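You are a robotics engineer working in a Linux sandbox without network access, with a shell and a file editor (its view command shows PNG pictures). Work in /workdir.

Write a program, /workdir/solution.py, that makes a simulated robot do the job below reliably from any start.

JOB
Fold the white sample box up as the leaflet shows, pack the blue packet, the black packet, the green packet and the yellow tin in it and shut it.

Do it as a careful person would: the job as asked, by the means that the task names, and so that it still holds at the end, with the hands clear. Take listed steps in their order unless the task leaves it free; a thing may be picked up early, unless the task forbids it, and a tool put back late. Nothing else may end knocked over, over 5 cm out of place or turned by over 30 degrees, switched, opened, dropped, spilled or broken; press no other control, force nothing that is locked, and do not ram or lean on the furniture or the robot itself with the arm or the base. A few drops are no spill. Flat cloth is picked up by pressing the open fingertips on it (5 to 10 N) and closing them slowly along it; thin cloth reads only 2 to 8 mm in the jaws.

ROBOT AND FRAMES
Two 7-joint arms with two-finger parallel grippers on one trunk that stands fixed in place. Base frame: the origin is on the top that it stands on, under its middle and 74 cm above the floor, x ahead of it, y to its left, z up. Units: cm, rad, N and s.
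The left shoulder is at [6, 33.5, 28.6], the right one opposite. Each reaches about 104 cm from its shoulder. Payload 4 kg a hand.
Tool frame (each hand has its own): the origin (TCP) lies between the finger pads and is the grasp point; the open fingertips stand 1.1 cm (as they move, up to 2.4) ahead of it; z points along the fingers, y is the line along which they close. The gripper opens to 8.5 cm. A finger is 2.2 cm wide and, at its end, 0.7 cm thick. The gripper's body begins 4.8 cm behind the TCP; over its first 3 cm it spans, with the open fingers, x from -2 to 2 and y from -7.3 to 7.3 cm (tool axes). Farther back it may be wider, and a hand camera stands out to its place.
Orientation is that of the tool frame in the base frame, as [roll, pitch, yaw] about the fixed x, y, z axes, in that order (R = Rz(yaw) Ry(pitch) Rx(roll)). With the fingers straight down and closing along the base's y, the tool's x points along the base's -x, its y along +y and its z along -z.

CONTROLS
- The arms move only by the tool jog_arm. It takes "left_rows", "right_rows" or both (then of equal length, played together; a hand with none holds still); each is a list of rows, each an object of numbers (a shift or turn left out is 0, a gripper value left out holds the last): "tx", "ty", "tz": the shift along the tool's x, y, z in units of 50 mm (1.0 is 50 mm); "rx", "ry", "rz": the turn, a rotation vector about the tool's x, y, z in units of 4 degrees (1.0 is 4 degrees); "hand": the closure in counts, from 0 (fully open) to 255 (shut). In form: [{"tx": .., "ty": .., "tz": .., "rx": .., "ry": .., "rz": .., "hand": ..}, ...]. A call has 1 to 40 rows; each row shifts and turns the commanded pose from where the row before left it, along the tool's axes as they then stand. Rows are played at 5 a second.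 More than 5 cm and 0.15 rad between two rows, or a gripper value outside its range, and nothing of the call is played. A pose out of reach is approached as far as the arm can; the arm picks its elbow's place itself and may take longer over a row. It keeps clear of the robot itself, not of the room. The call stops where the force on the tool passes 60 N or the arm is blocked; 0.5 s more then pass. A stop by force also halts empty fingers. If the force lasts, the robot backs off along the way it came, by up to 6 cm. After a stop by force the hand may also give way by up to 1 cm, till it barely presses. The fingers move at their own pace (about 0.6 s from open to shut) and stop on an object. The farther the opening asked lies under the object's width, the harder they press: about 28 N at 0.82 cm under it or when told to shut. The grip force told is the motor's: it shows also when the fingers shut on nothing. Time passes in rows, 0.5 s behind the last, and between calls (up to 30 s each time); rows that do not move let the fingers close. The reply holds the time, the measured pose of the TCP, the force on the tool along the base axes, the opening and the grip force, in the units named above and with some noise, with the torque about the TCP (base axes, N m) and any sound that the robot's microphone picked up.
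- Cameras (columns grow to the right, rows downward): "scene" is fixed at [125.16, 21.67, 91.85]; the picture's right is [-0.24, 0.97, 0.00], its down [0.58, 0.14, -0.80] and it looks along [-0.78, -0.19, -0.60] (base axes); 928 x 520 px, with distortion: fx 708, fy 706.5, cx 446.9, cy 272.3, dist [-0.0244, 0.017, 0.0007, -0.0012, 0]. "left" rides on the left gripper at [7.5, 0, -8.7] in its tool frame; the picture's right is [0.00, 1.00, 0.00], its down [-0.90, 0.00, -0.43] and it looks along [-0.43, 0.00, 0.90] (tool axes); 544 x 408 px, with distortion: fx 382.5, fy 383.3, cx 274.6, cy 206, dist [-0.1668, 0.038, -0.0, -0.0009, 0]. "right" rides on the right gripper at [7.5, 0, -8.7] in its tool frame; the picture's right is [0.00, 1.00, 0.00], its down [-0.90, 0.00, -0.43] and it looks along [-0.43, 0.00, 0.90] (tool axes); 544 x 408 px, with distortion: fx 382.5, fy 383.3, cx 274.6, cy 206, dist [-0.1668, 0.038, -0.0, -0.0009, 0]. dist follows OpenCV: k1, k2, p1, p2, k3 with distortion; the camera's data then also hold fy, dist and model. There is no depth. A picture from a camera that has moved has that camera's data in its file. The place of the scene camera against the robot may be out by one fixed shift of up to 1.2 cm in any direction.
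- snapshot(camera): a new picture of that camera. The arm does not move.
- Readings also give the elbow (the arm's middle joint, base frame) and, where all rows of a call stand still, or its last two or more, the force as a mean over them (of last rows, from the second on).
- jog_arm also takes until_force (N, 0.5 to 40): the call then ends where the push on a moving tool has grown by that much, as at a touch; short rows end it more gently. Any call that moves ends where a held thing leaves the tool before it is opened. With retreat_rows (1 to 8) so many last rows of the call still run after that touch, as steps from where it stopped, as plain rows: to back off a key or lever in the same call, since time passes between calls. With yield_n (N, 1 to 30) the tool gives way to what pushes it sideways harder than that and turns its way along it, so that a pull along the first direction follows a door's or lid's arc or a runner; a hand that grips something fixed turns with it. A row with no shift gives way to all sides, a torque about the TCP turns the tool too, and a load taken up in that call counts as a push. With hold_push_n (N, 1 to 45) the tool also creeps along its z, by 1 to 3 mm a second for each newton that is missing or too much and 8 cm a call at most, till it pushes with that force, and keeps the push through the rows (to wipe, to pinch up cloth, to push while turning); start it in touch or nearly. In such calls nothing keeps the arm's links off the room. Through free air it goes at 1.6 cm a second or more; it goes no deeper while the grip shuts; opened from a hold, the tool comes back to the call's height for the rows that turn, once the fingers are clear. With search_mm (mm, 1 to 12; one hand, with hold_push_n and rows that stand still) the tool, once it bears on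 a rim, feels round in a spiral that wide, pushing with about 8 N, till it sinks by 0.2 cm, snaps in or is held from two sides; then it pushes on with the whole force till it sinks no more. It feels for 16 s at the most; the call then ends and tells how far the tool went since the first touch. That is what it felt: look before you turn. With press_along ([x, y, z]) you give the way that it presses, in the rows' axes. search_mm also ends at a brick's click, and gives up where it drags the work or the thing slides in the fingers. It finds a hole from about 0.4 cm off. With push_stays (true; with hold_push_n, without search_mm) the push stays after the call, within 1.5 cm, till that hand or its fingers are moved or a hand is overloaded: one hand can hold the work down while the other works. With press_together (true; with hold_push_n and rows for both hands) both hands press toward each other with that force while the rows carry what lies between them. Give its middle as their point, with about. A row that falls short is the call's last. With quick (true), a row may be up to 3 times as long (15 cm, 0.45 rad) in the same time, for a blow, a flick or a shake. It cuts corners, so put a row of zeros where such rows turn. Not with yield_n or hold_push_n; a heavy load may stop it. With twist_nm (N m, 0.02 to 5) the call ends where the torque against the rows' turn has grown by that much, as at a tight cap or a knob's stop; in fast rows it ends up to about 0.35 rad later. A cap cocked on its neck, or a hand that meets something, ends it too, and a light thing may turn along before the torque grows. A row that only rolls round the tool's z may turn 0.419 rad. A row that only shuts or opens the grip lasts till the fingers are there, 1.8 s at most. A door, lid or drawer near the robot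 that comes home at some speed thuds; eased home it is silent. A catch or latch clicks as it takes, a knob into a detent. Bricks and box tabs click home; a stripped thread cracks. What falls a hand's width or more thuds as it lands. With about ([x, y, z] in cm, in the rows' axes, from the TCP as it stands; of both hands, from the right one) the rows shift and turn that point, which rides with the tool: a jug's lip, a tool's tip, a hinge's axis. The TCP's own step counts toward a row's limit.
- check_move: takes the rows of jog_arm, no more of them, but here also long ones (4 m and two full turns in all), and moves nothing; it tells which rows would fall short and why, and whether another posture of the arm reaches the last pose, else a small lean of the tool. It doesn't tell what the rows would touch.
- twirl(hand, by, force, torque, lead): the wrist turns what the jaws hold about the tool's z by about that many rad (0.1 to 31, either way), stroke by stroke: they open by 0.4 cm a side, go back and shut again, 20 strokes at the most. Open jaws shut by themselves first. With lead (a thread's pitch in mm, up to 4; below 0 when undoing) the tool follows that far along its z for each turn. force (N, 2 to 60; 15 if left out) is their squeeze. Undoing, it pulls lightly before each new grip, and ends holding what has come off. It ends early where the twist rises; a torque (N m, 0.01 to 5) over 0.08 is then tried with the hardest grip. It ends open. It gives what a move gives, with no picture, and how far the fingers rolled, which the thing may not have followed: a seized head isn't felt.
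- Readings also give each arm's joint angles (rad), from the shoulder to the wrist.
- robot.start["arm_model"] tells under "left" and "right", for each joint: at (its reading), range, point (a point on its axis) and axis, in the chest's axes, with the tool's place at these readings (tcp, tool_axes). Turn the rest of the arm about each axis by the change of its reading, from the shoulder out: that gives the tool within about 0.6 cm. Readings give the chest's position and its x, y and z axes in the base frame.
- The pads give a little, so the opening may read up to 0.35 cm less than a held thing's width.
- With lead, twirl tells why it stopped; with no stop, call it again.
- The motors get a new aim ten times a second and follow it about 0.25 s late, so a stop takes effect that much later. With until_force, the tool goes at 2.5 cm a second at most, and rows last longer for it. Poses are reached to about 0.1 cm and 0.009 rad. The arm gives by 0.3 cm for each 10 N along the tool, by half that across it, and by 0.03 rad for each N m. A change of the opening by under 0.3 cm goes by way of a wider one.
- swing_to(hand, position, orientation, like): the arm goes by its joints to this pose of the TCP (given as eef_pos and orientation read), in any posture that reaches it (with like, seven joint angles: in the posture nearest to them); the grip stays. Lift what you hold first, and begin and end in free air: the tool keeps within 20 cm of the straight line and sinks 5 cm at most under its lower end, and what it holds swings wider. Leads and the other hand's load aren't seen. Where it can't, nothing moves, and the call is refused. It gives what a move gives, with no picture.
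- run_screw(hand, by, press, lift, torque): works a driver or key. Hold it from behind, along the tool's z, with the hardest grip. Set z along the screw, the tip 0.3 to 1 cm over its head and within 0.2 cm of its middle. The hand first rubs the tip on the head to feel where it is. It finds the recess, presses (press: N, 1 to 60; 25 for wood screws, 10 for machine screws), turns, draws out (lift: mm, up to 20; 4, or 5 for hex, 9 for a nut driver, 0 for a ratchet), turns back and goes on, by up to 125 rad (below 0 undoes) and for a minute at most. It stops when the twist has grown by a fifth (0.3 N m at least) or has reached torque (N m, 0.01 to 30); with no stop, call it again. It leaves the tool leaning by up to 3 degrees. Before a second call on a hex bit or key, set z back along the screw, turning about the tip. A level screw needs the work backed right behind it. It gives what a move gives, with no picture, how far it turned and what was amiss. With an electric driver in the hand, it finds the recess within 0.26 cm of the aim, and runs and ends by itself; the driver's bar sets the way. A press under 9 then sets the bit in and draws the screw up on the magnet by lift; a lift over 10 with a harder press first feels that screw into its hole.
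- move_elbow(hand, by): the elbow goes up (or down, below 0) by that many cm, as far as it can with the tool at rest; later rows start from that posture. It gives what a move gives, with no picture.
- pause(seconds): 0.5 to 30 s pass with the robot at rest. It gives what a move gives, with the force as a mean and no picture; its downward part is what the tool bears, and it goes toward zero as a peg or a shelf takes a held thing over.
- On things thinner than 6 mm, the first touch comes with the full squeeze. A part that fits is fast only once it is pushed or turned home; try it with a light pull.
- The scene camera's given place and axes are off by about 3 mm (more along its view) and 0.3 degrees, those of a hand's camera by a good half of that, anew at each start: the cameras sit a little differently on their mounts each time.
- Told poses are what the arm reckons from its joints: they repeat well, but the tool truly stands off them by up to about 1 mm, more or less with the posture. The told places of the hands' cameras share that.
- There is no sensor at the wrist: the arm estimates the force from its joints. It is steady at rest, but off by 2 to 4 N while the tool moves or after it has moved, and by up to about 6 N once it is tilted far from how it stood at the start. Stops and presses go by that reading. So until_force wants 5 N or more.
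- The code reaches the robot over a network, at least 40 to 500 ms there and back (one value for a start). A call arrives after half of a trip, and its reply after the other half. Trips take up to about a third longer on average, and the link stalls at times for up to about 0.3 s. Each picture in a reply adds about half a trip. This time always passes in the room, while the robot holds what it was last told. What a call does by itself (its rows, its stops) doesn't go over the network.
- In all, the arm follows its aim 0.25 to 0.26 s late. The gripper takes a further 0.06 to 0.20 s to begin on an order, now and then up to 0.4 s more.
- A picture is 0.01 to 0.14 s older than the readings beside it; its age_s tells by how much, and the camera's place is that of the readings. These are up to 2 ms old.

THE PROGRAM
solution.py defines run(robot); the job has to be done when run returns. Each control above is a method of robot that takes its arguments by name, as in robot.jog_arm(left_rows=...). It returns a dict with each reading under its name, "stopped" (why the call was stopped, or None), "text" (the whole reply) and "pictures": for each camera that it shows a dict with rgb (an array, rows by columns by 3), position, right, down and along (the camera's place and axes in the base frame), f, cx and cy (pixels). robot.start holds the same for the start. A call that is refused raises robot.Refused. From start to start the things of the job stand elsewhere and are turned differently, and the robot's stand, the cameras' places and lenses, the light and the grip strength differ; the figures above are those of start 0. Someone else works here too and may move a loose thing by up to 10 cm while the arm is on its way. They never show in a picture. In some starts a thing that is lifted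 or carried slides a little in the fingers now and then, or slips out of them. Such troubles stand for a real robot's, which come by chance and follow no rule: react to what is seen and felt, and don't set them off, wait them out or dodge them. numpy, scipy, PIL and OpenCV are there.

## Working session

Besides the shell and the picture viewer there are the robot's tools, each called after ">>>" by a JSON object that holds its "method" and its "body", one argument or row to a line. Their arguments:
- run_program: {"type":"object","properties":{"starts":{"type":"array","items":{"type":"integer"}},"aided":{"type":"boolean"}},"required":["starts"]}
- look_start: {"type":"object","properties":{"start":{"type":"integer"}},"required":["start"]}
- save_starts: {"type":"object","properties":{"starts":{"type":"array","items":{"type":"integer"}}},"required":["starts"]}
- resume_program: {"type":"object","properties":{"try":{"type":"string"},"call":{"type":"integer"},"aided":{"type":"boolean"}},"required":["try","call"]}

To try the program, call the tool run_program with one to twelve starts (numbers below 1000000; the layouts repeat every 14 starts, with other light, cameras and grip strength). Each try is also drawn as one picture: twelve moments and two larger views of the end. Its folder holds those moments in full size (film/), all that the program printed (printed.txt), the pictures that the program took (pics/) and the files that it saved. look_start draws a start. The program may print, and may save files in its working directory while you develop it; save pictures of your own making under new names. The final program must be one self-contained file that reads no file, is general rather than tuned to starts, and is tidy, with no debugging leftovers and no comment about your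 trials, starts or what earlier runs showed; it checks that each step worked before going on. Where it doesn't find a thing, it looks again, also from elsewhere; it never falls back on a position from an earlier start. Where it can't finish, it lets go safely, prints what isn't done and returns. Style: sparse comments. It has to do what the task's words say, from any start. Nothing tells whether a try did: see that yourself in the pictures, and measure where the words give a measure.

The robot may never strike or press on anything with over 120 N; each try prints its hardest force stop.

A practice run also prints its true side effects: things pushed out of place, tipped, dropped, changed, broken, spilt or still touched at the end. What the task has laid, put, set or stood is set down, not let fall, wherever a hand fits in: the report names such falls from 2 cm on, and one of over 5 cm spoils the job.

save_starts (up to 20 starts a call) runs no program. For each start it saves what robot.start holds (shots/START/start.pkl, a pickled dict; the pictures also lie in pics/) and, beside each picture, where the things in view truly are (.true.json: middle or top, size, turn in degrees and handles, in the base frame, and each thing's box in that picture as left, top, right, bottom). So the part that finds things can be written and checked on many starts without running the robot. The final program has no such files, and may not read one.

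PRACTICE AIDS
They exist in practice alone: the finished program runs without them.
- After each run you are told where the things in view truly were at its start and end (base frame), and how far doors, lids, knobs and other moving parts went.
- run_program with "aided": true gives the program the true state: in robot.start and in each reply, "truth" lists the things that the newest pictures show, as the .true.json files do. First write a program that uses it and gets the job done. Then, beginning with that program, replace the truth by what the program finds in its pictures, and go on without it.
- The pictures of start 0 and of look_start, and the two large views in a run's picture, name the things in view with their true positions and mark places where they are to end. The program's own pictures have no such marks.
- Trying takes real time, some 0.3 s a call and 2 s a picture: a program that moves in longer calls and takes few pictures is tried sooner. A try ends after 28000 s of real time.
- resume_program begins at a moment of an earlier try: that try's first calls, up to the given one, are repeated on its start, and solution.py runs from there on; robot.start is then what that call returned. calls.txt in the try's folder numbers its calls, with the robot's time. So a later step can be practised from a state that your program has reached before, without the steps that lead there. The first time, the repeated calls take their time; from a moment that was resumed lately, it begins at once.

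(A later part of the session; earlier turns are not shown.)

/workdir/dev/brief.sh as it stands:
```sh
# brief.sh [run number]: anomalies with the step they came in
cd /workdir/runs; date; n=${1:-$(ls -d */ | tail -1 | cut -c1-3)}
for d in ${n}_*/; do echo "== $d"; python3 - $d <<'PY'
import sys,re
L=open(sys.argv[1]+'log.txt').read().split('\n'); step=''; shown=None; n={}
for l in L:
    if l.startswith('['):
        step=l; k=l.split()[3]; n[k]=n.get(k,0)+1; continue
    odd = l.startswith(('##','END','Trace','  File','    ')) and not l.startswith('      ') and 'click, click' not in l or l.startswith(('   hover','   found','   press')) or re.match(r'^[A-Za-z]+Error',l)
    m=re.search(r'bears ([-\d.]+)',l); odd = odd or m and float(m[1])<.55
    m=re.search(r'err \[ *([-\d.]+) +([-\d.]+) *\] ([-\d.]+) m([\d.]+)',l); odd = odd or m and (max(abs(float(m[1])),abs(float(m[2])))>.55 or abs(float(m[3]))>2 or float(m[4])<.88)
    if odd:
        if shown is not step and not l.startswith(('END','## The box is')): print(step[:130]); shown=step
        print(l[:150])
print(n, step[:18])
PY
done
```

>>> {"method": "run_program", "body": {
  "starts": [196,200,201,206,208,183,187,190,210,214],
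  "aided": true
}}

```text
start 196: the program ran to its end; ended at 2659 s after 906 calls; force stops 1, the hardest at 60 N; side effects: none; picture: runs/079_start196/film.png
truly, at the start (base frame, cm): white sample box middle [17.6, -13.6, 0.2], turned 115.0 degrees; blue packet middle [28.2, 15.9, 1.0], turned -103.0 degrees; white sample box inside top [17.4, -13.7, 0.3], turned 115.0 degrees; black packet middle [39.5, 23.4, 0.9], turned 2.0 degrees; green packet middle [36.0, 2.6, 1.0], turned 130.0 degrees; yellow tin middle [47.4, 7.4, 0.9], turned -61.0 degrees; white sample box left front ear middle [31.6, -19.5, 0.2], turned to -0.0 degrees (shut 90.0, open 0.0); white sample box inner wall middle [32.1, -6.9, 0.2], turned to -0.0 degrees (shut 90.0, open 0.0); white sample box wall top middle [29.5, -8.1, 0.2], turned to -0.0 degrees (shut 90.0, open 0.0); white sample box front wall middle [26.9, -9.3, 0.2], turned to -0.0 degrees (shut 90.0, open 0.0); white sample box right front ear middle [22.2, 0.9, 0.2], turned to -0.0 degrees (shut 90.0, open 0.0); white sample box left side middle [22.3, -23.8, 0.2], turned to 0.0 degrees (shut 90.0, open 0.0); white sample box right side middle [12.9, -3.5, 0.2], turned to -0.0 degrees (shut 90.0, open 0.0); white sample box left back ear middle [13.1, -28.1, 0.2], turned to 0.0 degrees (shut 90.0, open 0.0)
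truly, at the end (base frame, cm): white sample box middle [49.5, 11.9, 0.2], turned 115.0 degrees; blue packet middle [50.9, 8.9, 1.3], turned 23.0 degrees; white sample box inside top [49.3, 11.9, 0.3], turned 115.0 degrees; black packet middle [44.4, 13.3, 1.2], turned -161.0 degrees; green packet middle [45.5, 7.4, 1.3], turned 115.0 degrees; yellow tin middle [50.5, 13.9, 1.2], turned -151.0 degrees; white sample box right side middle [45.8, 20.0, 2.7], turned to 86.0 degrees (shut 90.0, open 0.0); white sample box right front ear middle [53.8, 20.4, 2.9], turned to 88.3 degrees (shut 90.0, open 0.0); white sample box right back ear middle [39.4, 14.1, 2.9], turned to 70.4 degrees (shut 90.0, open 0.0)
truly, parts that move: white sample box left front ear turns from 90 (shut) to 0 (open) degrees: -0 at the start, -27.9 to 155 on the way, 86.3 at the end; white sample box inner wall turns from 90 (shut) to 0 (open) degrees: -0 at the start, -0 to 121.4 on the way, 70.3 at the end; white sample box wall top turns from 90 (shut) to 0 (open) degrees: -0 at the start, -0.9 to 81.4 on the way, 47.2 at the end; white sample box front wall turns from 90 (shut) to 0 (open) degrees: -0 at the start, -0.1 to 90.8 on the way, 12.8 at the end; white sample box right front ear turns from 90 (shut) to 0 (open) degrees: -0 at the start, -27.9 to 158.6 on the way, 88.3 at the end; white sample box left side turns from 90 (shut) to 0 (open) degrees: 0 at the start, 0 to 146.7 on the way, 85.4 at the end; white sample box right side turns from 90 (shut) to 0 (open) degrees: -0 at the start, -0 to 146.9 on the way, 86 at the end; white sample box left back ear turns from 90 (shut) to 0 (open) degrees: 0 at the start, -27.9 to 151.9 on the way, 83.8 at the end

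start 200: the program ran to its end; ended at 1635 s after 538 calls; force stops 1, the hardest at 60 N; side effects: none; picture: runs/079_start200/film.png
truly, at the start (base frame, cm): white sample box middle [23.4, -28.4, 0.2], turned 43.0 degrees; blue packet middle [43.9, -49.1, 1.0], turned -65.0 degrees; white sample box inside top [23.3, -28.2, 0.3], turned 43.0 degrees; black packet middle [36.5, -51.3, 0.9], turned -43.0 degrees; green packet middle [45.0, -19.1, 1.0], turned 74.0 degrees; yellow tin middle [25.6, -57.4, 0.9], turned 0.0 degrees; leaflet middle [27.0, 8.3, 13.3], turned -55.0 degrees; white sample box right back ear middle [24.5, -13.3, 0.2], turned to 0.0 degrees (shut 90.0, open 0.0); white sample box right side middle [31.6, -20.7, 0.2], turned to -0.0 degrees (shut 90.0, open 0.0); white sample box right lid wing middle [16.9, -6.7, 0.2], turned to 0.0 degrees (shut 90.0, open 0.0); white sample box right front ear middle [38.6, -28.1, 0.2], turned to -0.0 degrees (shut 90.0, open 0.0); white sample box back wall middle [16.4, -20.9, 0.2], turned to -0.0 degrees (shut 90.0, open 0.0); white sample box left front ear middle [22.3, -43.5, 0.2], turned to -0.0 degrees (shut 90.0, open 0.0); white sample box lid middle [9.7, -13.9, 0.2], turned to -0.0 degrees (shut 90.0, open 0.0)
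truly, at the end (base frame, cm): white sample box middle [32.1, -28.8, 0.2], turned -134.0 degrees; blue packet middle [33.1, -25.0, 1.3], turned 136.0 degrees; black packet middle [31.3, -33.1, 1.2], turned -43.0 degrees; green packet middle [27.6, -28.7, 1.3], turned 45.0 degrees; yellow tin middle [37.2, -30.2, 1.2], turned -162.0 degrees; white sample box lid middle [32.4, -29.2, 5.2], turned to 90.6 degrees (shut 90.0, open 0.0); white sample box back wall middle [37.6, -34.1, 2.7], turned to 89.9 degrees (shut 90.0, open 0.0); white sample box right back ear middle [33.3, -38.1, 2.7], turned to 89.6 degrees (shut 90.0, open 0.0); white sample box left back ear middle [41.4, -29.7, 2.7], turned to 89.6 degrees (shut 90.0, open 0.0); white sample box right lid wing middle [26.6, -34.7, 3.2], turned to 94.9 degrees (shut 90.0, open 0.0); white sample box right side middle [26.0, -35.0, 2.7], turned to 89.3 degrees (shut 90.0, open 0.0); white sample box left lid wing middle [37.8, -23.2, 3.2], turned to 96.1 degrees (shut 90.0, open 0.0); white sample box wall top middle [26.8, -23.7, 5.3], turned to 85.8 degrees (shut 90.0, open 0.0); white sample box left side middle [38.1, -22.6, 2.7], turned to 89.3 degrees (shut 90.0, open 0.0); white sample box lid flap middle [27.3, -24.2, 3.0], turned to 89.6 degrees (shut 90.0, open 0.0); white sample box inner wall middle [27.1, -24.0, 2.8], turned to 93.4 degrees (shut 90.0, open 0.0)
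truly, parts that move: white sample box right back ear turns from 90 (shut) to 0 (open) degrees: 0 at the start, -27.9 to 153.4 on the way, 89.6 at the end; white sample box right side turns from 90 (shut) to 0 (open) degrees: -0 at the start, -0 to 146.7 on the way, 89.3 at the end; white sample box right lid wing turns from 90 (shut) to 0 (open) degrees: 0 at the start, 0 to 167.5 on the way, 94.9 at the end; white sample box right front ear turns from 90 (shut) to 0 (open) degrees: -0 at the start, -27.9 to 158.1 on the way, 89.6 at the end; white sample box back wall turns from 90 (shut) to 0 (open) degrees: -0 at the start, -0.5 to 90.5 on the way, 89.9 at the end; white sample box left front ear turns from 90 (shut) to 0 (open) degrees: -0 at the start, -34.5 to 151.9 on the way, 89.6 at the end; white sample box lid turns from 90 (shut) to 0 (open) degrees: -0 at the start, -0.6 to 90.6 on the way, 90.6 at the end; white sample box inner wall turns from 90 (shut) to 0 (open) degrees: -0 at the start, -0 to 108.4 on the way, 93.4 at the end

start 201: the program ran to its end; ended at 2184 s after 744 calls; force stops 0; side effects: none; picture: runs/079_start201/film.png
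truly, at the start (base frame, cm): white sample box middle [13.4, -16.3, 0.2], turned 33.0 degrees; blue packet middle [28.7, -50.5, 1.0], turned 32.0 degrees; white sample box inside top [13.4, -16.1, 0.3], turned 33.0 degrees; black packet middle [31.7, -34.6, 0.9], turned -74.0 degrees; green packet middle [39.3, -39.4, 1.0], turned -49.0 degrees; yellow tin middle [23.9, -43.2, 0.9], turned 92.0 degrees; leaflet middle [26.2, 8.4, 13.3], turned -49.0 degrees; white sample box right side middle [22.9, -10.2, 0.2], turned to -0.0 degrees (shut 90.0, open 0.0); white sample box right front ear middle [28.4, -18.8, 0.2], turned to -0.0 degrees (shut 90.0, open 0.0); white sample box right back ear middle [17.3, -1.6, 0.2], turned to 0.0 degrees (shut 90.0, open 0.0); white sample box inner wall middle [22.1, -29.6, 0.2], turned to -0.0 degrees (shut 90.0, open 0.0); white sample box wall top middle [20.6, -27.3, 0.2], turned to -0.0 degrees (shut 90.0, open 0.0); white sample box right lid wing middle [11.0, 6.3, 0.2], turned to 0.0 degrees (shut 90.0, open 0.0); white sample box front wall middle [19.0, -24.8, 0.2], turned to -0.0 degrees (shut 90.0, open 0.0); white sample box back wall middle [7.9, -7.7, 0.2], turned to -0.0 degrees (shut 90.0, open 0.0); white sample box lid middle [2.6, 0.5, 0.2], turned to -0.0 degrees (shut 90.0, open 0.0)
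truly, at the end (base frame, cm): white sample box middle [28.1, -25.4, 0.2], turned -137.0 degrees; blue packet middle [29.1, -21.3, 1.3], turned -47.0 degrees; white sample box inside top [28.2, -25.6, 0.3], turned -137.0 degrees; black packet middle [27.7, -29.5, 1.2], turned -48.0 degrees; green packet middle [32.6, -26.4, 1.3], turned 133.0 degrees; yellow tin middle [24.5, -24.7, 1.2], turned -37.0 degrees; white sample box back wall middle [33.5, -31.1, 2.7], turned to 87.5 degrees (shut 90.0, open 0.0); white sample box right back ear middle [29.0, -34.8, 2.7], turned to 89.5 degrees (shut 90.0, open 0.0); white sample box lid middle [28.6, -26.0, 5.2], turned to 92.7 degrees (shut 90.0, open 0.0); white sample box left back ear middle [37.4, -26.8, 2.7], turned to 89.7 degrees (shut 90.0, open 0.0); white sample box right lid wing middle [22.5, -31.3, 3.3], turned to 93.5 degrees (shut 90.0, open 0.0); white sample box left lid wing middle [34.4, -20.1, 3.3], turned to 89.9 degrees (shut 90.0, open 0.0); white sample box right side middle [21.8, -31.4, 2.7], turned to 90.4 degrees (shut 90.0, open 0.0); white sample box left side middle [34.4, -19.5, 2.7], turned to 89.3 degrees (shut 90.0, open 0.0); white sample box wall top middle [23.1, -20.1, 5.3], turned to 75.3 degrees (shut 90.0, open 0.0); white sample box lid flap middle [23.7, -20.7, 3.1], turned to 87.1 degrees (shut 90.0, open 0.0)
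truly, parts that move: white sample box right side turns from 90 (shut) to 0 (open) degrees: -0 at the start, -0 to 146.1 on the way, 90.4 at the end; white sample box right front ear turns from 90 (shut) to 0 (open) degrees: -0 at the start, -27.2 to 154.4 on the way, 89.6 at the end; white sample box right back ear turns from 90 (shut) to 0 (open) degrees: 0 at the start, -27.2 to 155.1 on the way, 89.5 at the end; white sample box inner wall turns from 90 (shut) to 0 (open) degrees: -0 at the start, -0 to 121.6 on the way, 103.7 at the end; white sample box wall top turns from 90 (shut) to 0 (open) degrees: -0 at the start, -1 to 81.3 on the way, 75.3 at the end; white sample box right lid wing turns from 90 (shut) to 0 (open) degrees: 0 at the start, 0 to 169.3 on the way, 93.5 at the end; white sample box front wall turns from 90 (shut) to 0 (open) degrees: -0 at the start, -0.3 to 90.8 on the way, 89.7 at the end; white sample box back wall turns from 90 (shut) to 0 (open) degrees: -0 at the start, -0.5 to 90.5 on the way, 87.5 at the end

start 206: the program ran to its end; ended at 1145 s after 420 calls; force stops 0; side effects: none; picture: runs/079_start206/film.png
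truly, at the start (base frame, cm): white sample box middle [12.2, -15.3, 0.2], turned 145.0 degrees; blue packet middle [39.7, 2.4, 1.0], turned 106.0 degrees; white sample box inside top [12.1, -15.4, 0.3], turned 145.0 degrees; black packet middle [4.1, 10.5, 0.9], turned -104.0 degrees; green packet middle [32.0, 9.2, 1.0], turned 93.0 degrees; yellow tin middle [26.0, 16.2, 0.9], turned 25.0 degrees; white sample box left front ear middle [27.2, -13.4, 0.2], turned to -0.0 degrees (shut 90.0, open 0.0); white sample box left side middle [21.3, -21.8, 0.2], turned to 0.0 degrees (shut 90.0, open 0.0); white sample box inner wall middle [21.4, -2.3, 0.2], turned to -0.0 degrees (shut 90.0, open 0.0); white sample box wall top middle [19.7, -4.6, 0.2], turned to -0.0 degrees (shut 90.0, open 0.0); white sample box front wall middle [18.1, -6.9, 0.2], turned to -0.0 degrees (shut 90.0, open 0.0); white sample box left back ear middle [15.4, -30.1, 0.2], turned to 0.0 degrees (shut 90.0, open 0.0); white sample box back wall middle [6.2, -23.6, 0.2], turned to -0.0 degrees (shut 90.0, open 0.0)
truly, at the end (base frame, cm): white sample box left back ear middle [35.0, 21.2, 2.7], turned to 89.6 degrees (shut 90.0, open 0.0); white sample box back wall middle [38.6, 16.6, 2.7], turned to 90.0 degrees (shut 90.0, open 0.0); white sample box left lid wing middle [27.9, 18.9, 3.3], turned to 94.1 degrees (shut 90.0, open 0.0); white sample box left side middle [27.4, 19.3, 2.7], turned to 89.2 degrees (shut 90.0, open 0.0); white sample box lid middle [32.8, 12.5, 5.2], turned to 90.5 degrees (shut 90.0, open 0.0)
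truly, parts that move: white sample box left front ear turns from 90 (shut) to 0 (open) degrees: -0 at the start, -27.2 to 152.5 on the way, 89.6 at the end; white sample box left side turns from 90 (shut) to 0 (open) degrees: 0 at the start, 0 to 146.1 on the way, 89.2 at the end; white sample box inner wall turns from 90 (shut) to 0 (open) degrees: -0 at the start, -0 to 122.1 on the way, 101.8 at the end; white sample box wall top turns from 90 (shut) to 0 (open) degrees: -0 at the start, -2.7 to 81.7 on the way, 77.2 at the end; white sample box front wall turns from 90 (shut) to 0 (open) degrees: -0 at the start, -0.1 to 90.9 on the way, 89.6 at the end; white sample box left back ear turns from 90 (shut) to 0 (open) degrees: 0 at the start, -27.2 to 152.6 on the way, 89.6 at the end; white sample box back wall turns from 90 (shut) to 0 (open) degrees: -0 at the start, -0.3 to 90.5 on the way, 90 at the end; white sample box right side turns from 90 (shut) to 0 (open) degrees: -0 at the start, -0 to 147 on the way, 89.2 at the end

start 208: the program ran to its end; ended at 1458 s after 494 calls; force stops 0; side effects: none; picture: runs/079_start208/film.png
truly, at the start (base frame, cm): white sample box middle [10.7, -12.7, 0.2], turned 142.0 degrees; blue packet middle [33.4, -12.9, 1.0], turned -136.0 degrees; white sample box inside top [10.6, -12.8, 0.3], turned 142.0 degrees; black packet middle [12.2, 11.3, 0.9], turned -162.0 degrees; green packet middle [26.6, 7.0, 1.0], turned -69.0 degrees; yellow tin middle [35.1, -2.1, 0.9], turned 135.0 degrees; white sample box inner wall middle [20.5, -0.1, 0.2], turned to -0.0 degrees (shut 90.0, open 0.0); white sample box left front ear middle [25.9, -11.4, 0.2], turned to -0.0 degrees (shut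 90.0, open 0.0); white sample box wall top middle [18.8, -2.3, 0.2], turned to -0.0 degrees (shut 90.0, open 0.0); white sample box front wall middle [17.0, -4.6, 0.2], turned to -0.0 degrees (shut 90.0, open 0.0); white sample box left side middle [19.6, -19.5, 0.2], turned to 0.0 degrees (shut 90.0, open 0.0); white sample box right front ear middle [8.2, 2.3, 0.2], turned to -0.0 degrees (shut 90.0, open 0.0)
truly, at the end (base frame, cm): white sample box middle [38.3, -6.0, 0.2], turned -4.0 degrees; white sample box inside top [38.4, -5.8, 0.3], turned -4.0 degrees; white sample box wall top middle [37.8, -13.3, 5.3], turned to 79.4 degrees (shut 90.0, open 0.0); white sample box front wall middle [37.7, -13.7, 2.7], turned to 89.5 degrees (shut 90.0, open 0.0); white sample box inner wall middle [37.8, -13.0, 2.9], turned to 99.7 degrees (shut 90.0, open 0.0); white sample box lid flap middle [37.8, -12.6, 3.0], turned to 89.3 degrees (shut 90.0, open 0.0)
truly, parts that move: white sample box inner wall turns from 90 (shut) to 0 (open) degrees: -0 at the start, -0 to 118.7 on the way, 99.7 at the end; white sample box left front ear turns from 90 (shut) to 0 (open) degrees: -0 at the start, -27.9 to 153.8 on the way, 89.6 at the end; white sample box wall top turns from 90 (shut) to 0 (open) degrees: -0 at the start, -0.1 to 83.4 on the way, 79.4 at the end; white sample box front wall turns from 90 (shut) to 0 (open) degrees: -0 at the start, -0.1 to 90.6 on the way, 89.5 at the end; white sample box left side turns from 90 (shut) to 0 (open) degrees: 0 at the start, 0 to 146.3 on the way, 89.3 at the end; white sample box right front ear turns from 90 (shut) to 0 (open) degrees: -0 at the start, -29.1 to 153.9 on the way, 89.6 at the end; white sample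 box left back ear turns from 90 (shut) to 0 (open) degrees: 0 at the start, -27.9 to 153.9 on the way, 89.6 at the end; white sample box back wall turns from 90 (shut) to 0 (open) degrees: -0 at the start, -0.3 to 90.5 on the way, 89.6 at the end

start 183: the program ran to its end; ended at 1334 s after 467 calls; force stops 0; side effects: none; picture: runs/079_start183/film.png
truly, at the start (base frame, cm): white sample box middle [17.0, -4.1, 0.2], turned -160.0 degrees; blue packet middle [24.3, 20.4, 1.0], turned 63.0 degrees; white sample box inside top [17.1, -4.2, 0.3], turned -160.0 degrees; black packet middle [17.2, 39.5, 0.9], turned 168.0 degrees; green packet middle [8.2, 20.2, 1.0], turned -164.0 degrees; yellow tin middle [17.0, 29.1, 0.9], turned 103.0 degrees; white sample box left side middle [27.5, -0.2, 0.2], turned to -0.0 degrees (shut 90.0, open 0.0); white sample box left back ear middle [31.1, -9.7, 0.2], turned to 0.0 degrees (shut 90.0, open 0.0); white sample box left front ear middle [23.9, 9.4, 0.2], turned to -0.0 degrees (shut 90.0, open 0.0); white sample box left lid wing middle [33.6, -19.5, 0.2], turned to -0.0 degrees (shut 90.0, open 0.0); white sample box back wall middle [20.6, -13.7, 0.2], turned to -0.0 degrees (shut 90.0, open 0.0); white sample box front wall middle [13.4, 5.5, 0.2], turned to -0.0 degrees (shut 90.0, open 0.0); white sample box wall top middle [12.4, 8.2, 0.2], turned to -0.0 degrees (shut 90.0, open 0.0); white sample box inner wall middle [11.4, 10.9, 0.2], turned to -0.0 degrees (shut 90.0, open 0.0); white sample box lid middle [24.0, -22.7, 0.2], turned to -0.0 degrees (shut 90.0, open 0.0); white sample box right side middle [6.5, -8.0, 0.2], turned to -0.0 degrees (shut 90.0, open 0.0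)
truly, at the end (base frame, cm): white sample box middle [22.2, 36.9, 0.2], turned 10.0 degrees; white sample box right lid wing middle [30.1, 38.5, 3.2], turned to 95.6 degrees (shut 90.0, open 0.0); white sample box right side middle [30.8, 38.5, 2.7], turned to 89.3 degrees (shut 90.0, open 0.0); white sample box lid middle [22.1, 37.4, 5.2], turned to 90.5 degrees (shut 90.0, open 0.0); white sample box wall top middle [23.5, 29.7, 5.3], turned to 76.9 degrees (shut 90.0, open 0.0); white sample box right back ear middle [26.7, 45.2, 2.7], turned to 89.6 degrees (shut 90.0, open 0.0); white sample box lid flap middle [23.4, 30.4, 3.0], turned to 89.7 degrees (shut 90.0, open 0.0); white sample box inner wall middle [23.5, 30.1, 2.9], turned to 102.1 degrees (shut 90.0, open 0.0); white sample box front wall middle [23.6, 29.4, 2.7], turned to 89.6 degrees (shut 90.0, open 0.0); white sample box back wall middle [20.9, 44.5, 2.7], turned to 90.0 degrees (shut 90.0, open 0.0); white sample box left lid wing middle [14.3, 35.7, 3.2], turned to 95.3 degrees (shut 90.0, open 0.0); white sample box left side middle [13.7, 35.4, 2.7], turned to 89.3 degrees (shut 90.0, open 0.0)
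truly, parts that move: white sample box left side turns from 90 (shut) to 0 (open) degrees: -0 at the start, -0 to 147.8 on the way, 89.3 at the end; white sample box left back ear turns from 90 (shut) to 0 (open) degrees: 0 at the start, -31.5 to 151.4 on the way, 89.6 at the end; white sample box left front ear turns from 90 (shut) to 0 (open) degrees: -0 at the start, -31.5 to 156.4 on the way, 89.6 at the end; white sample box left lid wing turns from 90 (shut) to 0 (open) degrees: -0 at the start, -0 to 169.6 on the way, 95.3 at the end; white sample box back wall turns from 90 (shut) to 0 (open) degrees: -0 at the start, -1.2 to 90.5 on the way, 90 at the end; white sample box front wall turns from 90 (shut) to 0 (open) degrees: -0 at the start, -0.1 to 91 on the way, 89.6 at the end; white sample box wall top turns from 90 (shut) to 0 (open) degrees: -0 at the start, -0 to 81 on the way, 76.9 at the end; white sample box inner wall turns from 90 (shut) to 0 (open) degrees: -0 at the start, -0.2 to 122.9 on the way, 102.1 at the end

start 187: the program ran to its end; ended at 1924 s after 633 calls; force stops 1, the hardest at 60 N; side effects: none; picture: runs/079_start187/film.png
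truly, at the start (base frame, cm): white sample box middle [13.4, -16.3, 0.2], turned 33.0 degrees; white sample box inside top [13.4, -16.1, 0.3], turned 33.0 degrees; black packet middle [31.7, -34.6, 0.9], turned -74.0 degrees; green packet middle [39.3, -39.4, 1.0], turned -49.0 degrees; leaflet middle [26.3, 8.5, 13.3], turned -49.0 degrees; white sample box right front ear middle [28.4, -18.8, 0.2], turned to -0.0 degrees (shut 90.0, open 0.0); white sample box right side middle [22.9, -10.2, 0.2], turned to -0.0 degrees (shut 90.0, open 0.0); white sample box inner wall middle [22.1, -29.6, 0.2], turned to -0.0 degrees (shut 90.0, open 0.0); white sample box wall top middle [20.6, -27.3, 0.2], turned to -0.0 degrees (shut 90.0, open 0.0); white sample box right back ear middle [17.3, -1.6, 0.2], turned to 0.0 degrees (shut 90.0, open 0.0); white sample box front wall middle [19.0, -24.8, 0.2], turned to -0.0 degrees (shut 90.0, open 0.0); white sample box back wall middle [7.9, -7.7, 0.2], turned to -0.0 degrees (shut 90.0, open 0.0); white sample box right lid wing middle [11.0, 6.3, 0.2], turned to 0.0 degrees (shut 90.0, open 0.0)
truly, at the end (base frame, cm): blue packet middle [34.0, -26.9, 1.3], turned -43.0 degrees; green packet middle [29.0, -30.7, 1.3], turned 137.0 degrees; white sample box lid middle [33.5, -30.8, 5.2], turned to 90.5 degrees (shut 90.0, open 0.0); white sample box back wall middle [38.8, -35.7, 2.7], turned to 90.0 degrees (shut 90.0, open 0.0); white sample box right lid wing middle [27.9, -36.5, 3.2], turned to 96.6 degrees (shut 90.0, open 0.0); white sample box right side middle [27.3, -36.8, 2.7], turned to 89.3 degrees (shut 90.0, open 0.0); white sample box wall top middle [27.8, -25.5, 5.3], turned to 77.1 degrees (shut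 90.0, open 0.0); white sample box left lid wing middle [38.8, -24.8, 3.2], turned to 96.6 degrees (shut 90.0, open 0.0); white sample box left side middle [39.1, -24.1, 2.7], turned to 89.3 degrees (shut 90.0, open 0.0); white sample box lid flap middle [28.3, -26.0, 3.0], turned to 89.7 degrees (shut 90.0, open 0.0); white sample box inner wall middle [28.1, -25.7, 2.9], turned to 101.9 degrees (shut 90.0, open 0.0); white sample box front wall middle [27.6, -25.3, 2.7], turned to 89.6 degrees (shut 90.0, open 0.0)
truly, parts that move: white sample box right front ear turns from 90 (shut) to 0 (open) degrees: -0 at the start, -27.9 to 157.3 on the way, 89.6 at the end; white sample box right side turns from 90 (shut) to 0 (open) degrees: -0 at the start, -0 to 146.8 on the way, 89.3 at the end; white sample box inner wall turns from 90 (shut) to 0 (open) degrees: -0 at the start, -0 to 121.4 on the way, 101.9 at the end; white sample box wall top turns from 90 (shut) to 0 (open) degrees: -0 at the start, -0.4 to 81.4 on the way, 77.1 at the end; white sample box right back ear turns from 90 (shut) to 0 (open) degrees: 0 at the start, -27.9 to 155.9 on the way, 89.6 at the end; white sample box front wall turns from 90 (shut) to 0 (open) degrees: -0 at the start, -0.2 to 90.8 on the way, 89.6 at the end; white sample box back wall turns from 90 (shut) to 0 (open) degrees: -0 at the start, -0.9 to 90.5 on the way, 90 at the end; white sample box right lid wing turns from 90 (shut) to 0 (open) degrees: 0 at the start, 0 to 170.7 on the way, 96.6 at the end

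start 190: the program ran to its end; ended at 1212 s after 409 calls; force stops 0; side effects: none; picture: runs/079_start190/film.png
truly, at the start (base frame, cm): white sample box middle [23.9, 0.4, 0.2], turned 161.0 degrees; blue packet middle [46.9, 22.1, 1.0], turned -132.0 degrees; white sample box inside top [23.8, 0.2, 0.3], turned 161.0 degrees; black packet middle [39.3, 15.0, 0.9], turned 98.0 degrees; green packet middle [23.9, 27.3, 1.0], turned -176.0 degrees; yellow tin middle [41.2, 29.8, 0.9], turned 13.0 degrees; white sample box left front ear middle [37.8, 6.4, 0.2], turned to -0.0 degrees (shut 90.0, open 0.0); white sample box left side middle [34.5, -3.3, 0.2], turned to 0.0 degrees (shut 90.0, open 0.0); white sample box front wall middle [27.2, 10.1, 0.2], turned to -0.0 degrees (shut 90.0, open 0.0); white sample box wall top middle [28.1, 12.8, 0.2], turned to -0.0 degrees (shut 90.0, open 0.0); white sample box inner wall middle [29.1, 15.5, 0.2], turned to -0.0 degrees (shut 90.0, open 0.0); white sample box left back ear middle [31.1, -12.9, 0.2], turned to 0.0 degrees (shut 90.0, open 0.0); white sample box back wall middle [20.5, -9.3, 0.2], turned to -0.0 degrees (shut 90.0, open 0.0); white sample box right front ear middle [16.6, 13.7, 0.2], turned to -0.0 degrees (shut 90.0, open 0.0); white sample box right side middle [13.3, 4.1, 0.2], turned to -0.0 degrees (shut 90.0, open 0.0); white sample box left lid wing middle [26.9, -22.0, 0.2], turned to 0.0 degrees (shut 90.0, open 0.0)
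truly, at the end (base frame, cm): white sample box middle [35.6, 13.6, 0.2], turned -59.0 degrees; white sample box left back ear middle [38.9, 22.3, 2.7], turned to 89.6 degrees (shut 90.0, open 0.0); white sample box left lid wing middle [31.6, 20.6, 3.3], turned to 93.8 degrees (shut 90.0, open 0.0); white sample box left side middle [31.1, 21.0, 2.7], turned to 89.2 degrees (shut 90.0, open 0.0); white sample box back wall middle [42.1, 17.5, 2.7], turned to 90.0 degrees (shut 90.0, open 0.0); white sample box lid middle [36.0, 13.8, 5.2], turned to 90.4 degrees (shut 90.0, open 0.0)
truly, parts that move: white sample box left front ear turns from 90 (shut) to 0 (open) degrees: -0 at the start, -28.9 to 155.7 on the way, 89.6 at the end; white sample box left side turns from 90 (shut) to 0 (open) degrees: 0 at the start, 0 to 147.2 on the way, 89.2 at the end; white sample box front wall turns from 90 (shut) to 0 (open) degrees: -0 at the start, -0.6 to 90.6 on the way, 89.5 at the end; white sample box wall top turns from 90 (shut) to 0 (open) degrees: -0 at the start, -1.1 to 86.3 on the way, 82 at the end; white sample box inner wall turns from 90 (shut) to 0 (open) degrees: -0 at the start, -0 to 118.3 on the way, 97.1 at the end; white sample box left back ear turns from 90 (shut) to 0 (open) degrees: 0 at the start, -28.9 to 154.3 on the way, 89.6 at the end; white sample box back wall turns from 90 (shut) to 0 (open) degrees: -0 at the start, -0.5 to 90.5 on the way, 90 at the end; white sample box right front ear turns from 90 (shut) to 0 (open) degrees: -0 at the start, -29.9 to 154.2 on the way, 89.6 at the end

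start 210: the program ran to its end; ended at 1267 s after 421 calls; force stops 0; side effects: none; picture: runs/079_start210/film.png
truly, at the start (base frame, cm): white sample box middle [17.6, -13.6, 0.2], turned 115.0 degrees; blue packet middle [28.2, 15.9, 1.0], turned -103.0 degrees; white sample box inside top [17.4, -13.7, 0.3], turned 115.0 degrees; black packet middle [39.5, 23.4, 0.9], turned 2.0 degrees; green packet middle [36.0, 2.6, 1.0], turned 130.0 degrees; yellow tin middle [47.4, 7.4, 0.9], turned -61.0 degrees; white sample box left front ear middle [31.6, -19.5, 0.2], turned to -0.0 degrees (shut 90.0, open 0.0); white sample box inner wall middle [32.1, -6.9, 0.2], turned to -0.0 degrees (shut 90.0, open 0.0); white sample box wall top middle [29.5, -8.1, 0.2], turned to -0.0 degrees (shut 90.0, open 0.0); white sample box front wall middle [26.9, -9.3, 0.2], turned to -0.0 degrees (shut 90.0, open 0.0); white sample box left side middle [22.3, -23.8, 0.2], turned to 0.0 degrees (shut 90.0, open 0.0); white sample box right front ear middle [22.2, 0.9, 0.2], turned to -0.0 degrees (shut 90.0, open 0.0)
truly, at the end (base frame, cm): white sample box middle [45.2, 7.7, 0.2], turned 168.0 degrees; white sample box wall top middle [46.7, 14.9, 5.3], turned to 79.5 degrees (shut 90.0, open 0.0); white sample box front wall middle [46.8, 15.3, 2.7], turned to 89.5 degrees (shut 90.0, open 0.0); white sample box inner wall middle [46.7, 14.6, 2.9], turned to 99.6 degrees (shut 90.0, open 0.0); white sample box lid flap middle [46.6, 14.2, 3.1], turned to 89.6 degrees (shut 90.0, open 0.0)
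truly, parts that move: white sample box left front ear turns from 90 (shut) to 0 (open) degrees: -0 at the start, -26.8 to 156 on the way, 89.6 at the end; white sample box inner wall turns from 90 (shut) to 0 (open) degrees: -0 at the start, -0 to 120.2 on the way, 99.6 at the end; white sample box wall top turns from 90 (shut) to 0 (open) degrees: -0 at the start, -0 to 83.5 on the way, 79.5 at the end; white sample box front wall turns from 90 (shut) to 0 (open) degrees: -0 at the start, -0.1 to 90.6 on the way, 89.5 at the end; white sample box left side turns from 90 (shut) to 0 (open) degrees: 0 at the start, 0 to 145.9 on the way, 89.2 at the end; white sample box right front ear turns from 90 (shut) to 0 (open) degrees: -0 at the start, -27.9 to 154.9 on the way, 89.6 at the end; white sample box left back ear turns from 90 (shut) to 0 (open) degrees: 0 at the start, -26.7 to 151.4 on the way, 89.6 at the end; white sample box right side turns from 90 (shut) to 0 (open) degrees: -0 at the start, -0 to 146.8 on the way, 89.2 at the end

start 214: the program ran to its end; ended at 1441 s after 468 calls; force stops 0; side effects: none; picture: runs/079_start214/film.png
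truly, at the start (base frame, cm): white sample box middle [23.4, -28.4, 0.2], turned 43.0 degrees; blue packet middle [43.9, -49.1, 1.0], turned -65.0 degrees; white sample box inside top [23.3, -28.2, 0.3], turned 43.0 degrees; black packet middle [36.5, -51.3, 0.9], turned -43.0 degrees; green packet middle [45.0, -19.1, 1.0], turned 74.0 degrees; white sample box right front ear middle [38.6, -28.1, 0.2], turned to -0.0 degrees (shut 90.0, open 0.0); white sample box inner wall middle [34.4, -40.0, 0.2], turned to -0.0 degrees (shut 90.0, open 0.0); white sample box wall top middle [32.4, -37.9, 0.2], turned to -0.0 degrees (shut 90.0, open 0.0); white sample box front wall middle [30.4, -35.8, 0.2], turned to -0.0 degrees (shut 90.0, open 0.0); white sample box right side middle [31.6, -20.7, 0.2], turned to -0.0 degrees (shut 90.0, open 0.0); leaflet middle [27.0, 8.3, 13.3], turned -55.0 degrees; white sample box left front ear middle [22.3, -43.5, 0.2], turned to -0.0 degrees (shut 90.0, open 0.0); white sample box right back ear middle [24.5, -13.3, 0.2], turned to 0.0 degrees (shut 90.0, open 0.0); white sample box left side middle [15.3, -36.1, 0.2], turned to 0.0 degrees (shut 90.0, open 0.0); white sample box back wall middle [16.4, -20.9, 0.2], turned to -0.0 degrees (shut 90.0, open 0.0)
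truly, at the end (base frame, cm): white sample box middle [31.2, -30.1, 0.2], turned -136.0 degrees; white sample box inside top [31.3, -30.2, 0.3], turned -136.0 degrees; white sample box lid middle [31.5, -30.5, 5.2], turned to 90.5 degrees (shut 90.0, open 0.0); white sample box back wall middle [36.5, -35.6, 2.7], turned to 90.0 degrees (shut 90.0, open 0.0); white sample box left back ear middle [40.4, -31.4, 2.7], turned to 89.6 degrees (shut 90.0, open 0.0); white sample box right lid wing middle [25.5, -35.8, 3.2], turned to 95.2 degrees (shut 90.0, open 0.0); white sample box left lid wing middle [37.1, -24.7, 3.2], turned to 94.6 degrees (shut 90.0, open 0.0); white sample box right side middle [24.9, -36.1, 2.7], turned to 89.3 degrees (shut 90.0, open 0.0); white sample box wall top middle [26.1, -24.8, 5.3], turned to 84.4 degrees (shut 90.0, open 0.0); white sample box left side middle [37.4, -24.1, 2.7], turned to 89.3 degrees (shut 90.0, open 0.0); white sample box lid flap middle [26.6, -25.3, 3.0], turned to 89.7 degrees (shut 90.0, open 0.0); white sample box inner wall middle [26.3, -25.1, 2.8], turned to 94.8 degrees (shut 90.0, open 0.0); white sample box front wall middle [25.8, -24.6, 2.7], turned to 89.5 degrees (shut 90.0, open 0.0)
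truly, parts that move: white sample box right front ear turns from 90 (shut) to 0 (open) degrees: -0 at the start, -27.9 to 155 on the way, 89.6 at the end; white sample box inner wall turns from 90 (shut) to 0 (open) degrees: -0 at the start, -0 to 101.3 on the way, 94.8 at the end; white sample box wall top turns from 90 (shut) to 0 (open) degrees: -0 at the start, -0.8 to 96.4 on the way, 84.4 at the end; white sample box front wall turns from 90 (shut) to 0 (open) degrees: -0 at the start, -0.4 to 90.6 on the way, 89.5 at the end; white sample box right side turns from 90 (shut) to 0 (open) degrees: -0 at the start, -0 to 146.7 on the way, 89.3 at the end; white sample box left front ear turns from 90 (shut) to 0 (open) degrees: -0 at the start, -34 to 154.9 on the way, 89.6 at the end; white sample box right back ear turns from 90 (shut) to 0 (open) degrees: 0 at the start, -27.9 to 154.3 on the way, 89.6 at the end; white sample box left side turns from 90 (shut) to 0 (open) degrees: 0 at the start, 0 to 148.3 on the way, 89.3 at the end
```

```bash
sort -n /workdir/dev/mem.txt | head -3; sh /workdir/dev/brief.sh 079 | grep -v "^   found\|hover False\|FOLD lid" | head -120
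```

```text
722
724
726
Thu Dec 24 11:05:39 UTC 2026
== 079_start183/
[87 251s 314r] FOLD e-- left 0 21
[92 261s 323r] FOLD e-- left 0 21
   look at [ 26.7 -18.7 152.2] err [0.29 0.62] 1.2 m0.90 n1 e--=88 | lbe=-13 lfe=87 llwng=1 ls=85 rbe=-9 rfe=-9 rs=84
[108 296s 356r] FOLD e+- left 0 21
   look at [ 26.8 -19.5 150. ] err [0.33 0.68] -0.0 m0.82 n3 e+-=93 | lbe=-13 lfe=87 llwng=1 ls=85 rbe=-9 rfe=91 rs=77
[265 773s 992r] SLIDE left [9. 0. 5.] 0.0 to [ 10.1 -17.  -39.9] 15
     swing 267 right [ 0.61  0.09 -1.52  1.61  0.09  1.53 -0.16]
[364 1048s 1228r] PACK green packet right db1.0 [  8.  20. 194.] -> [ 11. -21. 230.] err [-0.05  0.  ]
     >> 372 jog_arm stopped in row 15 (right hand): the force on the tool changed by as much as was asked
## The box is folded, packed and shut.
END 1465r bw=90 fw=90 iw=102 lbe=90 lfe=90 llwng=95 ls=89 l=90 lf=90 rbe=90 rfe=90 rlwng=96 rs=89 wt=77
{'survey': 1, 'FOLD': 16, 'SLIDE': 10, 'PARK': 1, 'PACK': 4} [432 1245s 1387r] 
== 079_start187/
[219 642s 686r] SLIDE right [-9.  0.  5.] 0.0 to [ 43.9 -25.1 113.5] 4
[258 782s 881r] PARK yellow tin right db0.5 [ 34. -58.   0.] -> [ 20. -16.  90.] err [-0.2  0. ]
     >> 266 jog_arm stopped in row 14 (right hand): the force on the tool changed by as much as was asked
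[341 1060s 1144r] FOLD front right 1 2
     >> 356 jog_arm stopped in row 7 (left hand): the force on the tool passed its limit at 60 N (the readings are from after the stop)
## Setback: the right hand stopped: stopped in row 7 (left hand): the force on the tool passed its limit at 60 N 
[500 1533s 1492r] PACK blue packet right db0.0 [48. 10.  0.] -> [ 29. -53.  76.] err [-0.1  0.1]
     >> 507 jog_arm stopped in row 6 (right hand): the force on the tool changed by as much as was asked
     >> 508 jog_arm stopped in row 3 (right hand): the force on the tool changed by as much as was asked
## Setback: the blue packet does not go down
[524 1599s 1532r] PACK blue packet right db0.0 [45. 10.  0.] -> [ 29. -53.  75.] err [-0.05  0.  ]
     >> 532 jog_arm stopped in row 15 (right hand): the force on the tool changed by as much as was asked
[581 1773s 1640r] FOLD back right 0 0
   look at [  32.9  -30.8 -132.9] err [ 0.36 -0.69] 0.1 m0.93 n1 back=16 | bw=23 fw=90 iw=98 llwng=97 lf=57 rlwng=97 wt=79
## The box is folded, packed and shut.
END 1752r bw=90 fw=90 iw=102 lbe=90 lfe=90 llwng=97 ls=89 l=90 lf=90 rbe=90 rfe=90 rlwng=97 rs=89 wt=77
{'survey': 1, 'PARK': 13, 'SLIDE': 10, 'FOLD': 18, 'PACK': 5} [597 1820s 1678r] 
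== 079_start190/
[60 170s 308r] SLIDE right [-9.  0.  5.] 0.0 to [  35.8    4.6 -108.9] 10
[119 449s 899r] PARK yellow tin left db0.0 [41. 30. 30.] -> [ 28. -12.   0.] err [0.   0.15]
     >> 126 jog_arm stopped in row 14 (left hand): the force on the tool changed by as much as was asked
[312 962s 1386r] PACK blue packet left db0.0 [ 12. -12.   0.] -> [ 32.  15. 391.] err [ 0.1 -0.1]
     >> 319 jog_arm stopped in row 15 (left hand): the force on the tool changed by as much as was asked
## The box is folded, packed and shut.
END 1581r bw=90 fw=90 iw=97 lbe=90 lfe=90 llwng=94 ls=89 l=90 lf=90 rbe=90 rfe=90 rlwng=96 rs=89 wt=82
{'survey': 1, 'FOLD': 15, 'PARK': 4, 'SLIDE': 3, 'PACK': 4} [374 1120s 1507r] 
== 079_start196/
[193 630s 889r] FOLD front left 1 2
     >> 206 jog_arm stopped in row 7 (right hand): the force on the tool passed its limit at 60 N (the readings are from after the stop)
## Setback: the left hand stopped: stopped in row 7 (right hand): the force on the tool passed its limit at 60 N 
[278 873s 1150r] FOLD flap left 0 8
     >> 295 jog_arm left hand out of reach, approached as far as the arm can: row 7 (row 7: the arm would meet the other arm; short by 1.1 cm and 0.0 
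## Setback: the left hand stopped: out of reach
     >> 299 jog_arm left hand out of reach, approached as far as the arm can: row 3 (row 3: the arm would meet the other arm; short by 2.7 cm and 0.0 
[312 950s 1206r] PACK blue packet right db0.0 [28. 16. 76.] -> [ 43.   6. 397.] err [-0.15  0.1 ]
## Setback: the arms stopped on their way: stopped in row 7 (right hand): the held thing left the tool; the comma
     swing 327 left [-1.66 -0.19  1.28  2.   -0.14  1.24  1.75]
[332 993s 1235r] PACK blue packet right db0.5 [28. 16. 76.] -> [ 43.   6. 217.] err [0.05 0.3 ]
     >> 339 jog_arm stopped in row 14 (right hand): the force on the tool changed by as much as was asked
[343 1022s 1255r] PACK black packet right db0.5 [ 40.  24. 183.] -> [ 35.   7. 396.] err [0.2 0.2]
## Setback: the black packet is not in the box
[375 1091s 1312r] PACK green packet right db2.0 [18. 22.  0.] -> [ 38.   2. 126.] err [-0.5  0.1]
     >> 382 jog_arm stopped in row 14 (right hand): the force on the tool changed by as much as was asked
     >> 383 jog_arm stopped in row 2 (right hand): the force on the tool changed by as much as was asked
[409 1180s 1376r] FOLD back right 0 0
## Setback: the fold stands at only 9 degrees
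[432 1235s 1425r] FOLD back right 0 0
[437 1250s 1435r] FOLD back right 0 0
## Setback: the fold stands at only 9 degrees
[460 1305s 1486r] FOLD back right 0 1
     >> 466 jog_arm stopped in row 13 (left hand): the force on the tool changed by as much as was asked
## Setback: the left hand met something on its way down
[476 1346s 1507r] FOLD back right 0 0
     >> 481 jog_arm stopped in row 13 (left hand): the force on the tool changed by as much as was asked
## Setback: the left hand met something on its way down
[491 1381s 1526r] FOLD back right 0 1
     >> 496 jog_arm stopped in row 12 (left hand): the force on the tool changed by as much as was asked
## Setback: the left hand met something on its way down
[506 1420s 1547r] FOLD back right 0 1
   look at [ 45.    6.3 165.8] err [-0.07 -0.8 ] -0.2 m0.89 n1 | 
[511 1436s 1555r] FOLD back right 0 1
     >> 515 jog_arm stopped in row 13 (left hand): the force on the tool changed by as much as was asked
## Setback: the left hand met something on its way down
   look at [ 44.5   5.2 165.8] err [ 0.01 -0.52] -0.2 m0.87 n2 back=9 | fw=41 iw=69 llwng=96 l=22 lf=51 rlwng=95 wt=47
[525 1466s 1571r] FOLD back right 0 0
[529 1479s 1578r] FOLD back right 0 0
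[533 1487s 1583r] FOLD back right 0 0
     >> 537 jog_arm stopped in row 11 (left hand): the force on the tool changed by as much as was asked
## Setback: the left hand met something on its way down
     >> 553 jog_arm stopped in row 12 (left hand): the force on the tool changed by as much as was asked
## Setback: the left hand met something on its way down
   look at [ 45.1   5.8 165.2] err [-0.39 -1.27] -0.8 m0.87 n2 lid=18 | fw=41 iw=69 llwng=96 l=22 lf=51 rlwng=95 wt=47
   look at [ 43.3   1.6 165.6] err [ 0.27 -1.19] 0.6 m0.89 n2 lid=2 | fw=13 iw=70 llwng=96 l=22 lf=51 rlwng=95 wt=47
## Setback: the fold stands at only 2 degrees
   look at [ 43.3   1.2 164.8] err [ 0.17 -0.82] -0.2 m0.85 n2 lid=16 | fw=13 iw=70 llwng=96 l=22 lf=51 rlwng=95 wt=47
[611 1707s 1721r] SLIDE left [-9.  0.  5.] 0.0 to [ 39.3   3.2 174.8] 3
   look at [ 39.2   4.  174.8] err [ 0.27 -1.54] -0.2 m0.87 n2 | 
   look at [ 39.    4.3 174.6] err [ 0.43 -1.79] -0.4 m0.88 n1 | 
   look at [ 39.6  -0.2 173.1] err [-0.44 -0.88] -1.9 m0.88 n2 lid=-2 | fw=13 iw=70 llwng=96 l=9 lf=65 rlwng=95 wt=47
## Setback: the fold stands at only -2 degrees
   look at [ 39.1  -0.  174.5] err [ 0.06 -0.99] -0.5 m0.85 n2 lid=6 | fw=13 iw=70 llwng=96 l=9 lf=65 rlwng=95 wt=47
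   look at [ 39.   -1.3 174.9] err [ 0.19 -3.85] -0.1 m0.83 n4 lid=10 | fw=13 iw=70 llwng=96 lf=65 rlwng=95 wt=47
## Setback: the fold stands at only 10 degrees
   look at [ 38.9  -0.8 176.6] err [ 0.25 -4.37] 1.6 m0.83 n4 lid=14 | fw=13 iw=70 llwng=96 lf=65 rlwng=95 wt=47
[720 2050s 1948r] SLIDE left [-9.  0.  5.] 0.0 to [ 46.9  13.2 116.6] 8
   look at [ 46.   12.8 116.9] err [ 0.08 -3.72] -0.1 m0.85 n3 | 
   look at [ 46.   12.8 116.7] err [ 0.12 -3.66] -0.3 m0.84 n3 | 
   look at [ 40.2  10.5 117.5] err [0.58 0.34] 0.5 m0.88 n2 lid=3 | fw=13 iw=66 llwng=96 lf=65 rlwng=95 wt=43
## Setback: the fold stands at only 3 degrees
   look at [ 42.1  10.5 114.9] err [-0.34 -1.29] -2.1 m0.83 n4 lid=7 | fw=13 iw=66 llwng=96 lf=65 rlwng=95 wt=43
[788 2281s 2113r] SLIDE left [-9.  0.  5.] 0.0 to [ 48.1  12.5 114.9] 4
   look at [ 47.8  12.6 114.9] err [ 0.22 -0.85] -0.1 m0.90 n1 | 
     >> 808 jog_arm stopped in row 15 (right hand): the force on the tool changed by as much as was asked
## Setback: the right hand met something on its way down
   look at [ 48.6  12.3 113. ] err [-0.38 -0.74] -2.0 m0.89 n2 lid=9 | fw=14 iw=70 llwng=96 lf=65 rlwng=95 wt=47
   look at [ 49.2  11.9 112.3] err [-0.26 -0.77] -1.7 m0.88 n3 lid=3 | fw=13 iw=70 llwng=96 lf=50 rlwng=95 wt=47
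## Setback: the fold stands at only 3 degrees
   look at [ 49.3  11.9 111.8] err [-0.39 -0.88] -2.2 m0.88 n2 lid=9 | fw=13 iw=70 llwng=96 lf=50 rlwng=95 wt=47
   look at [ 50.3  12.3 114. ] err [-0.06 -0.91] -1.0 m0.88 n4 lid=1 | fw=13 iw=70 llwng=95 lf=50 rlwng=95 wt=47
## Setback: the fold stands at only 1 degrees
## Stopped, as the fold stands at only 1 degrees. Not done: lid
END 2361r fw=13 iw=70 lbe=84 lfe=86 llwng=95 ls=85 lf=50 rbe=70 rfe=88 rlwng=95 rs=86 wt=47
{'survey': 1, 'FOLD': 38, 'PARK': 2, 'SLIDE': 6, 'PACK': 6} [869 2543s 2275r] 
== 079_start200/
[41 112s 169r] FOLD s+ left 0 21
```

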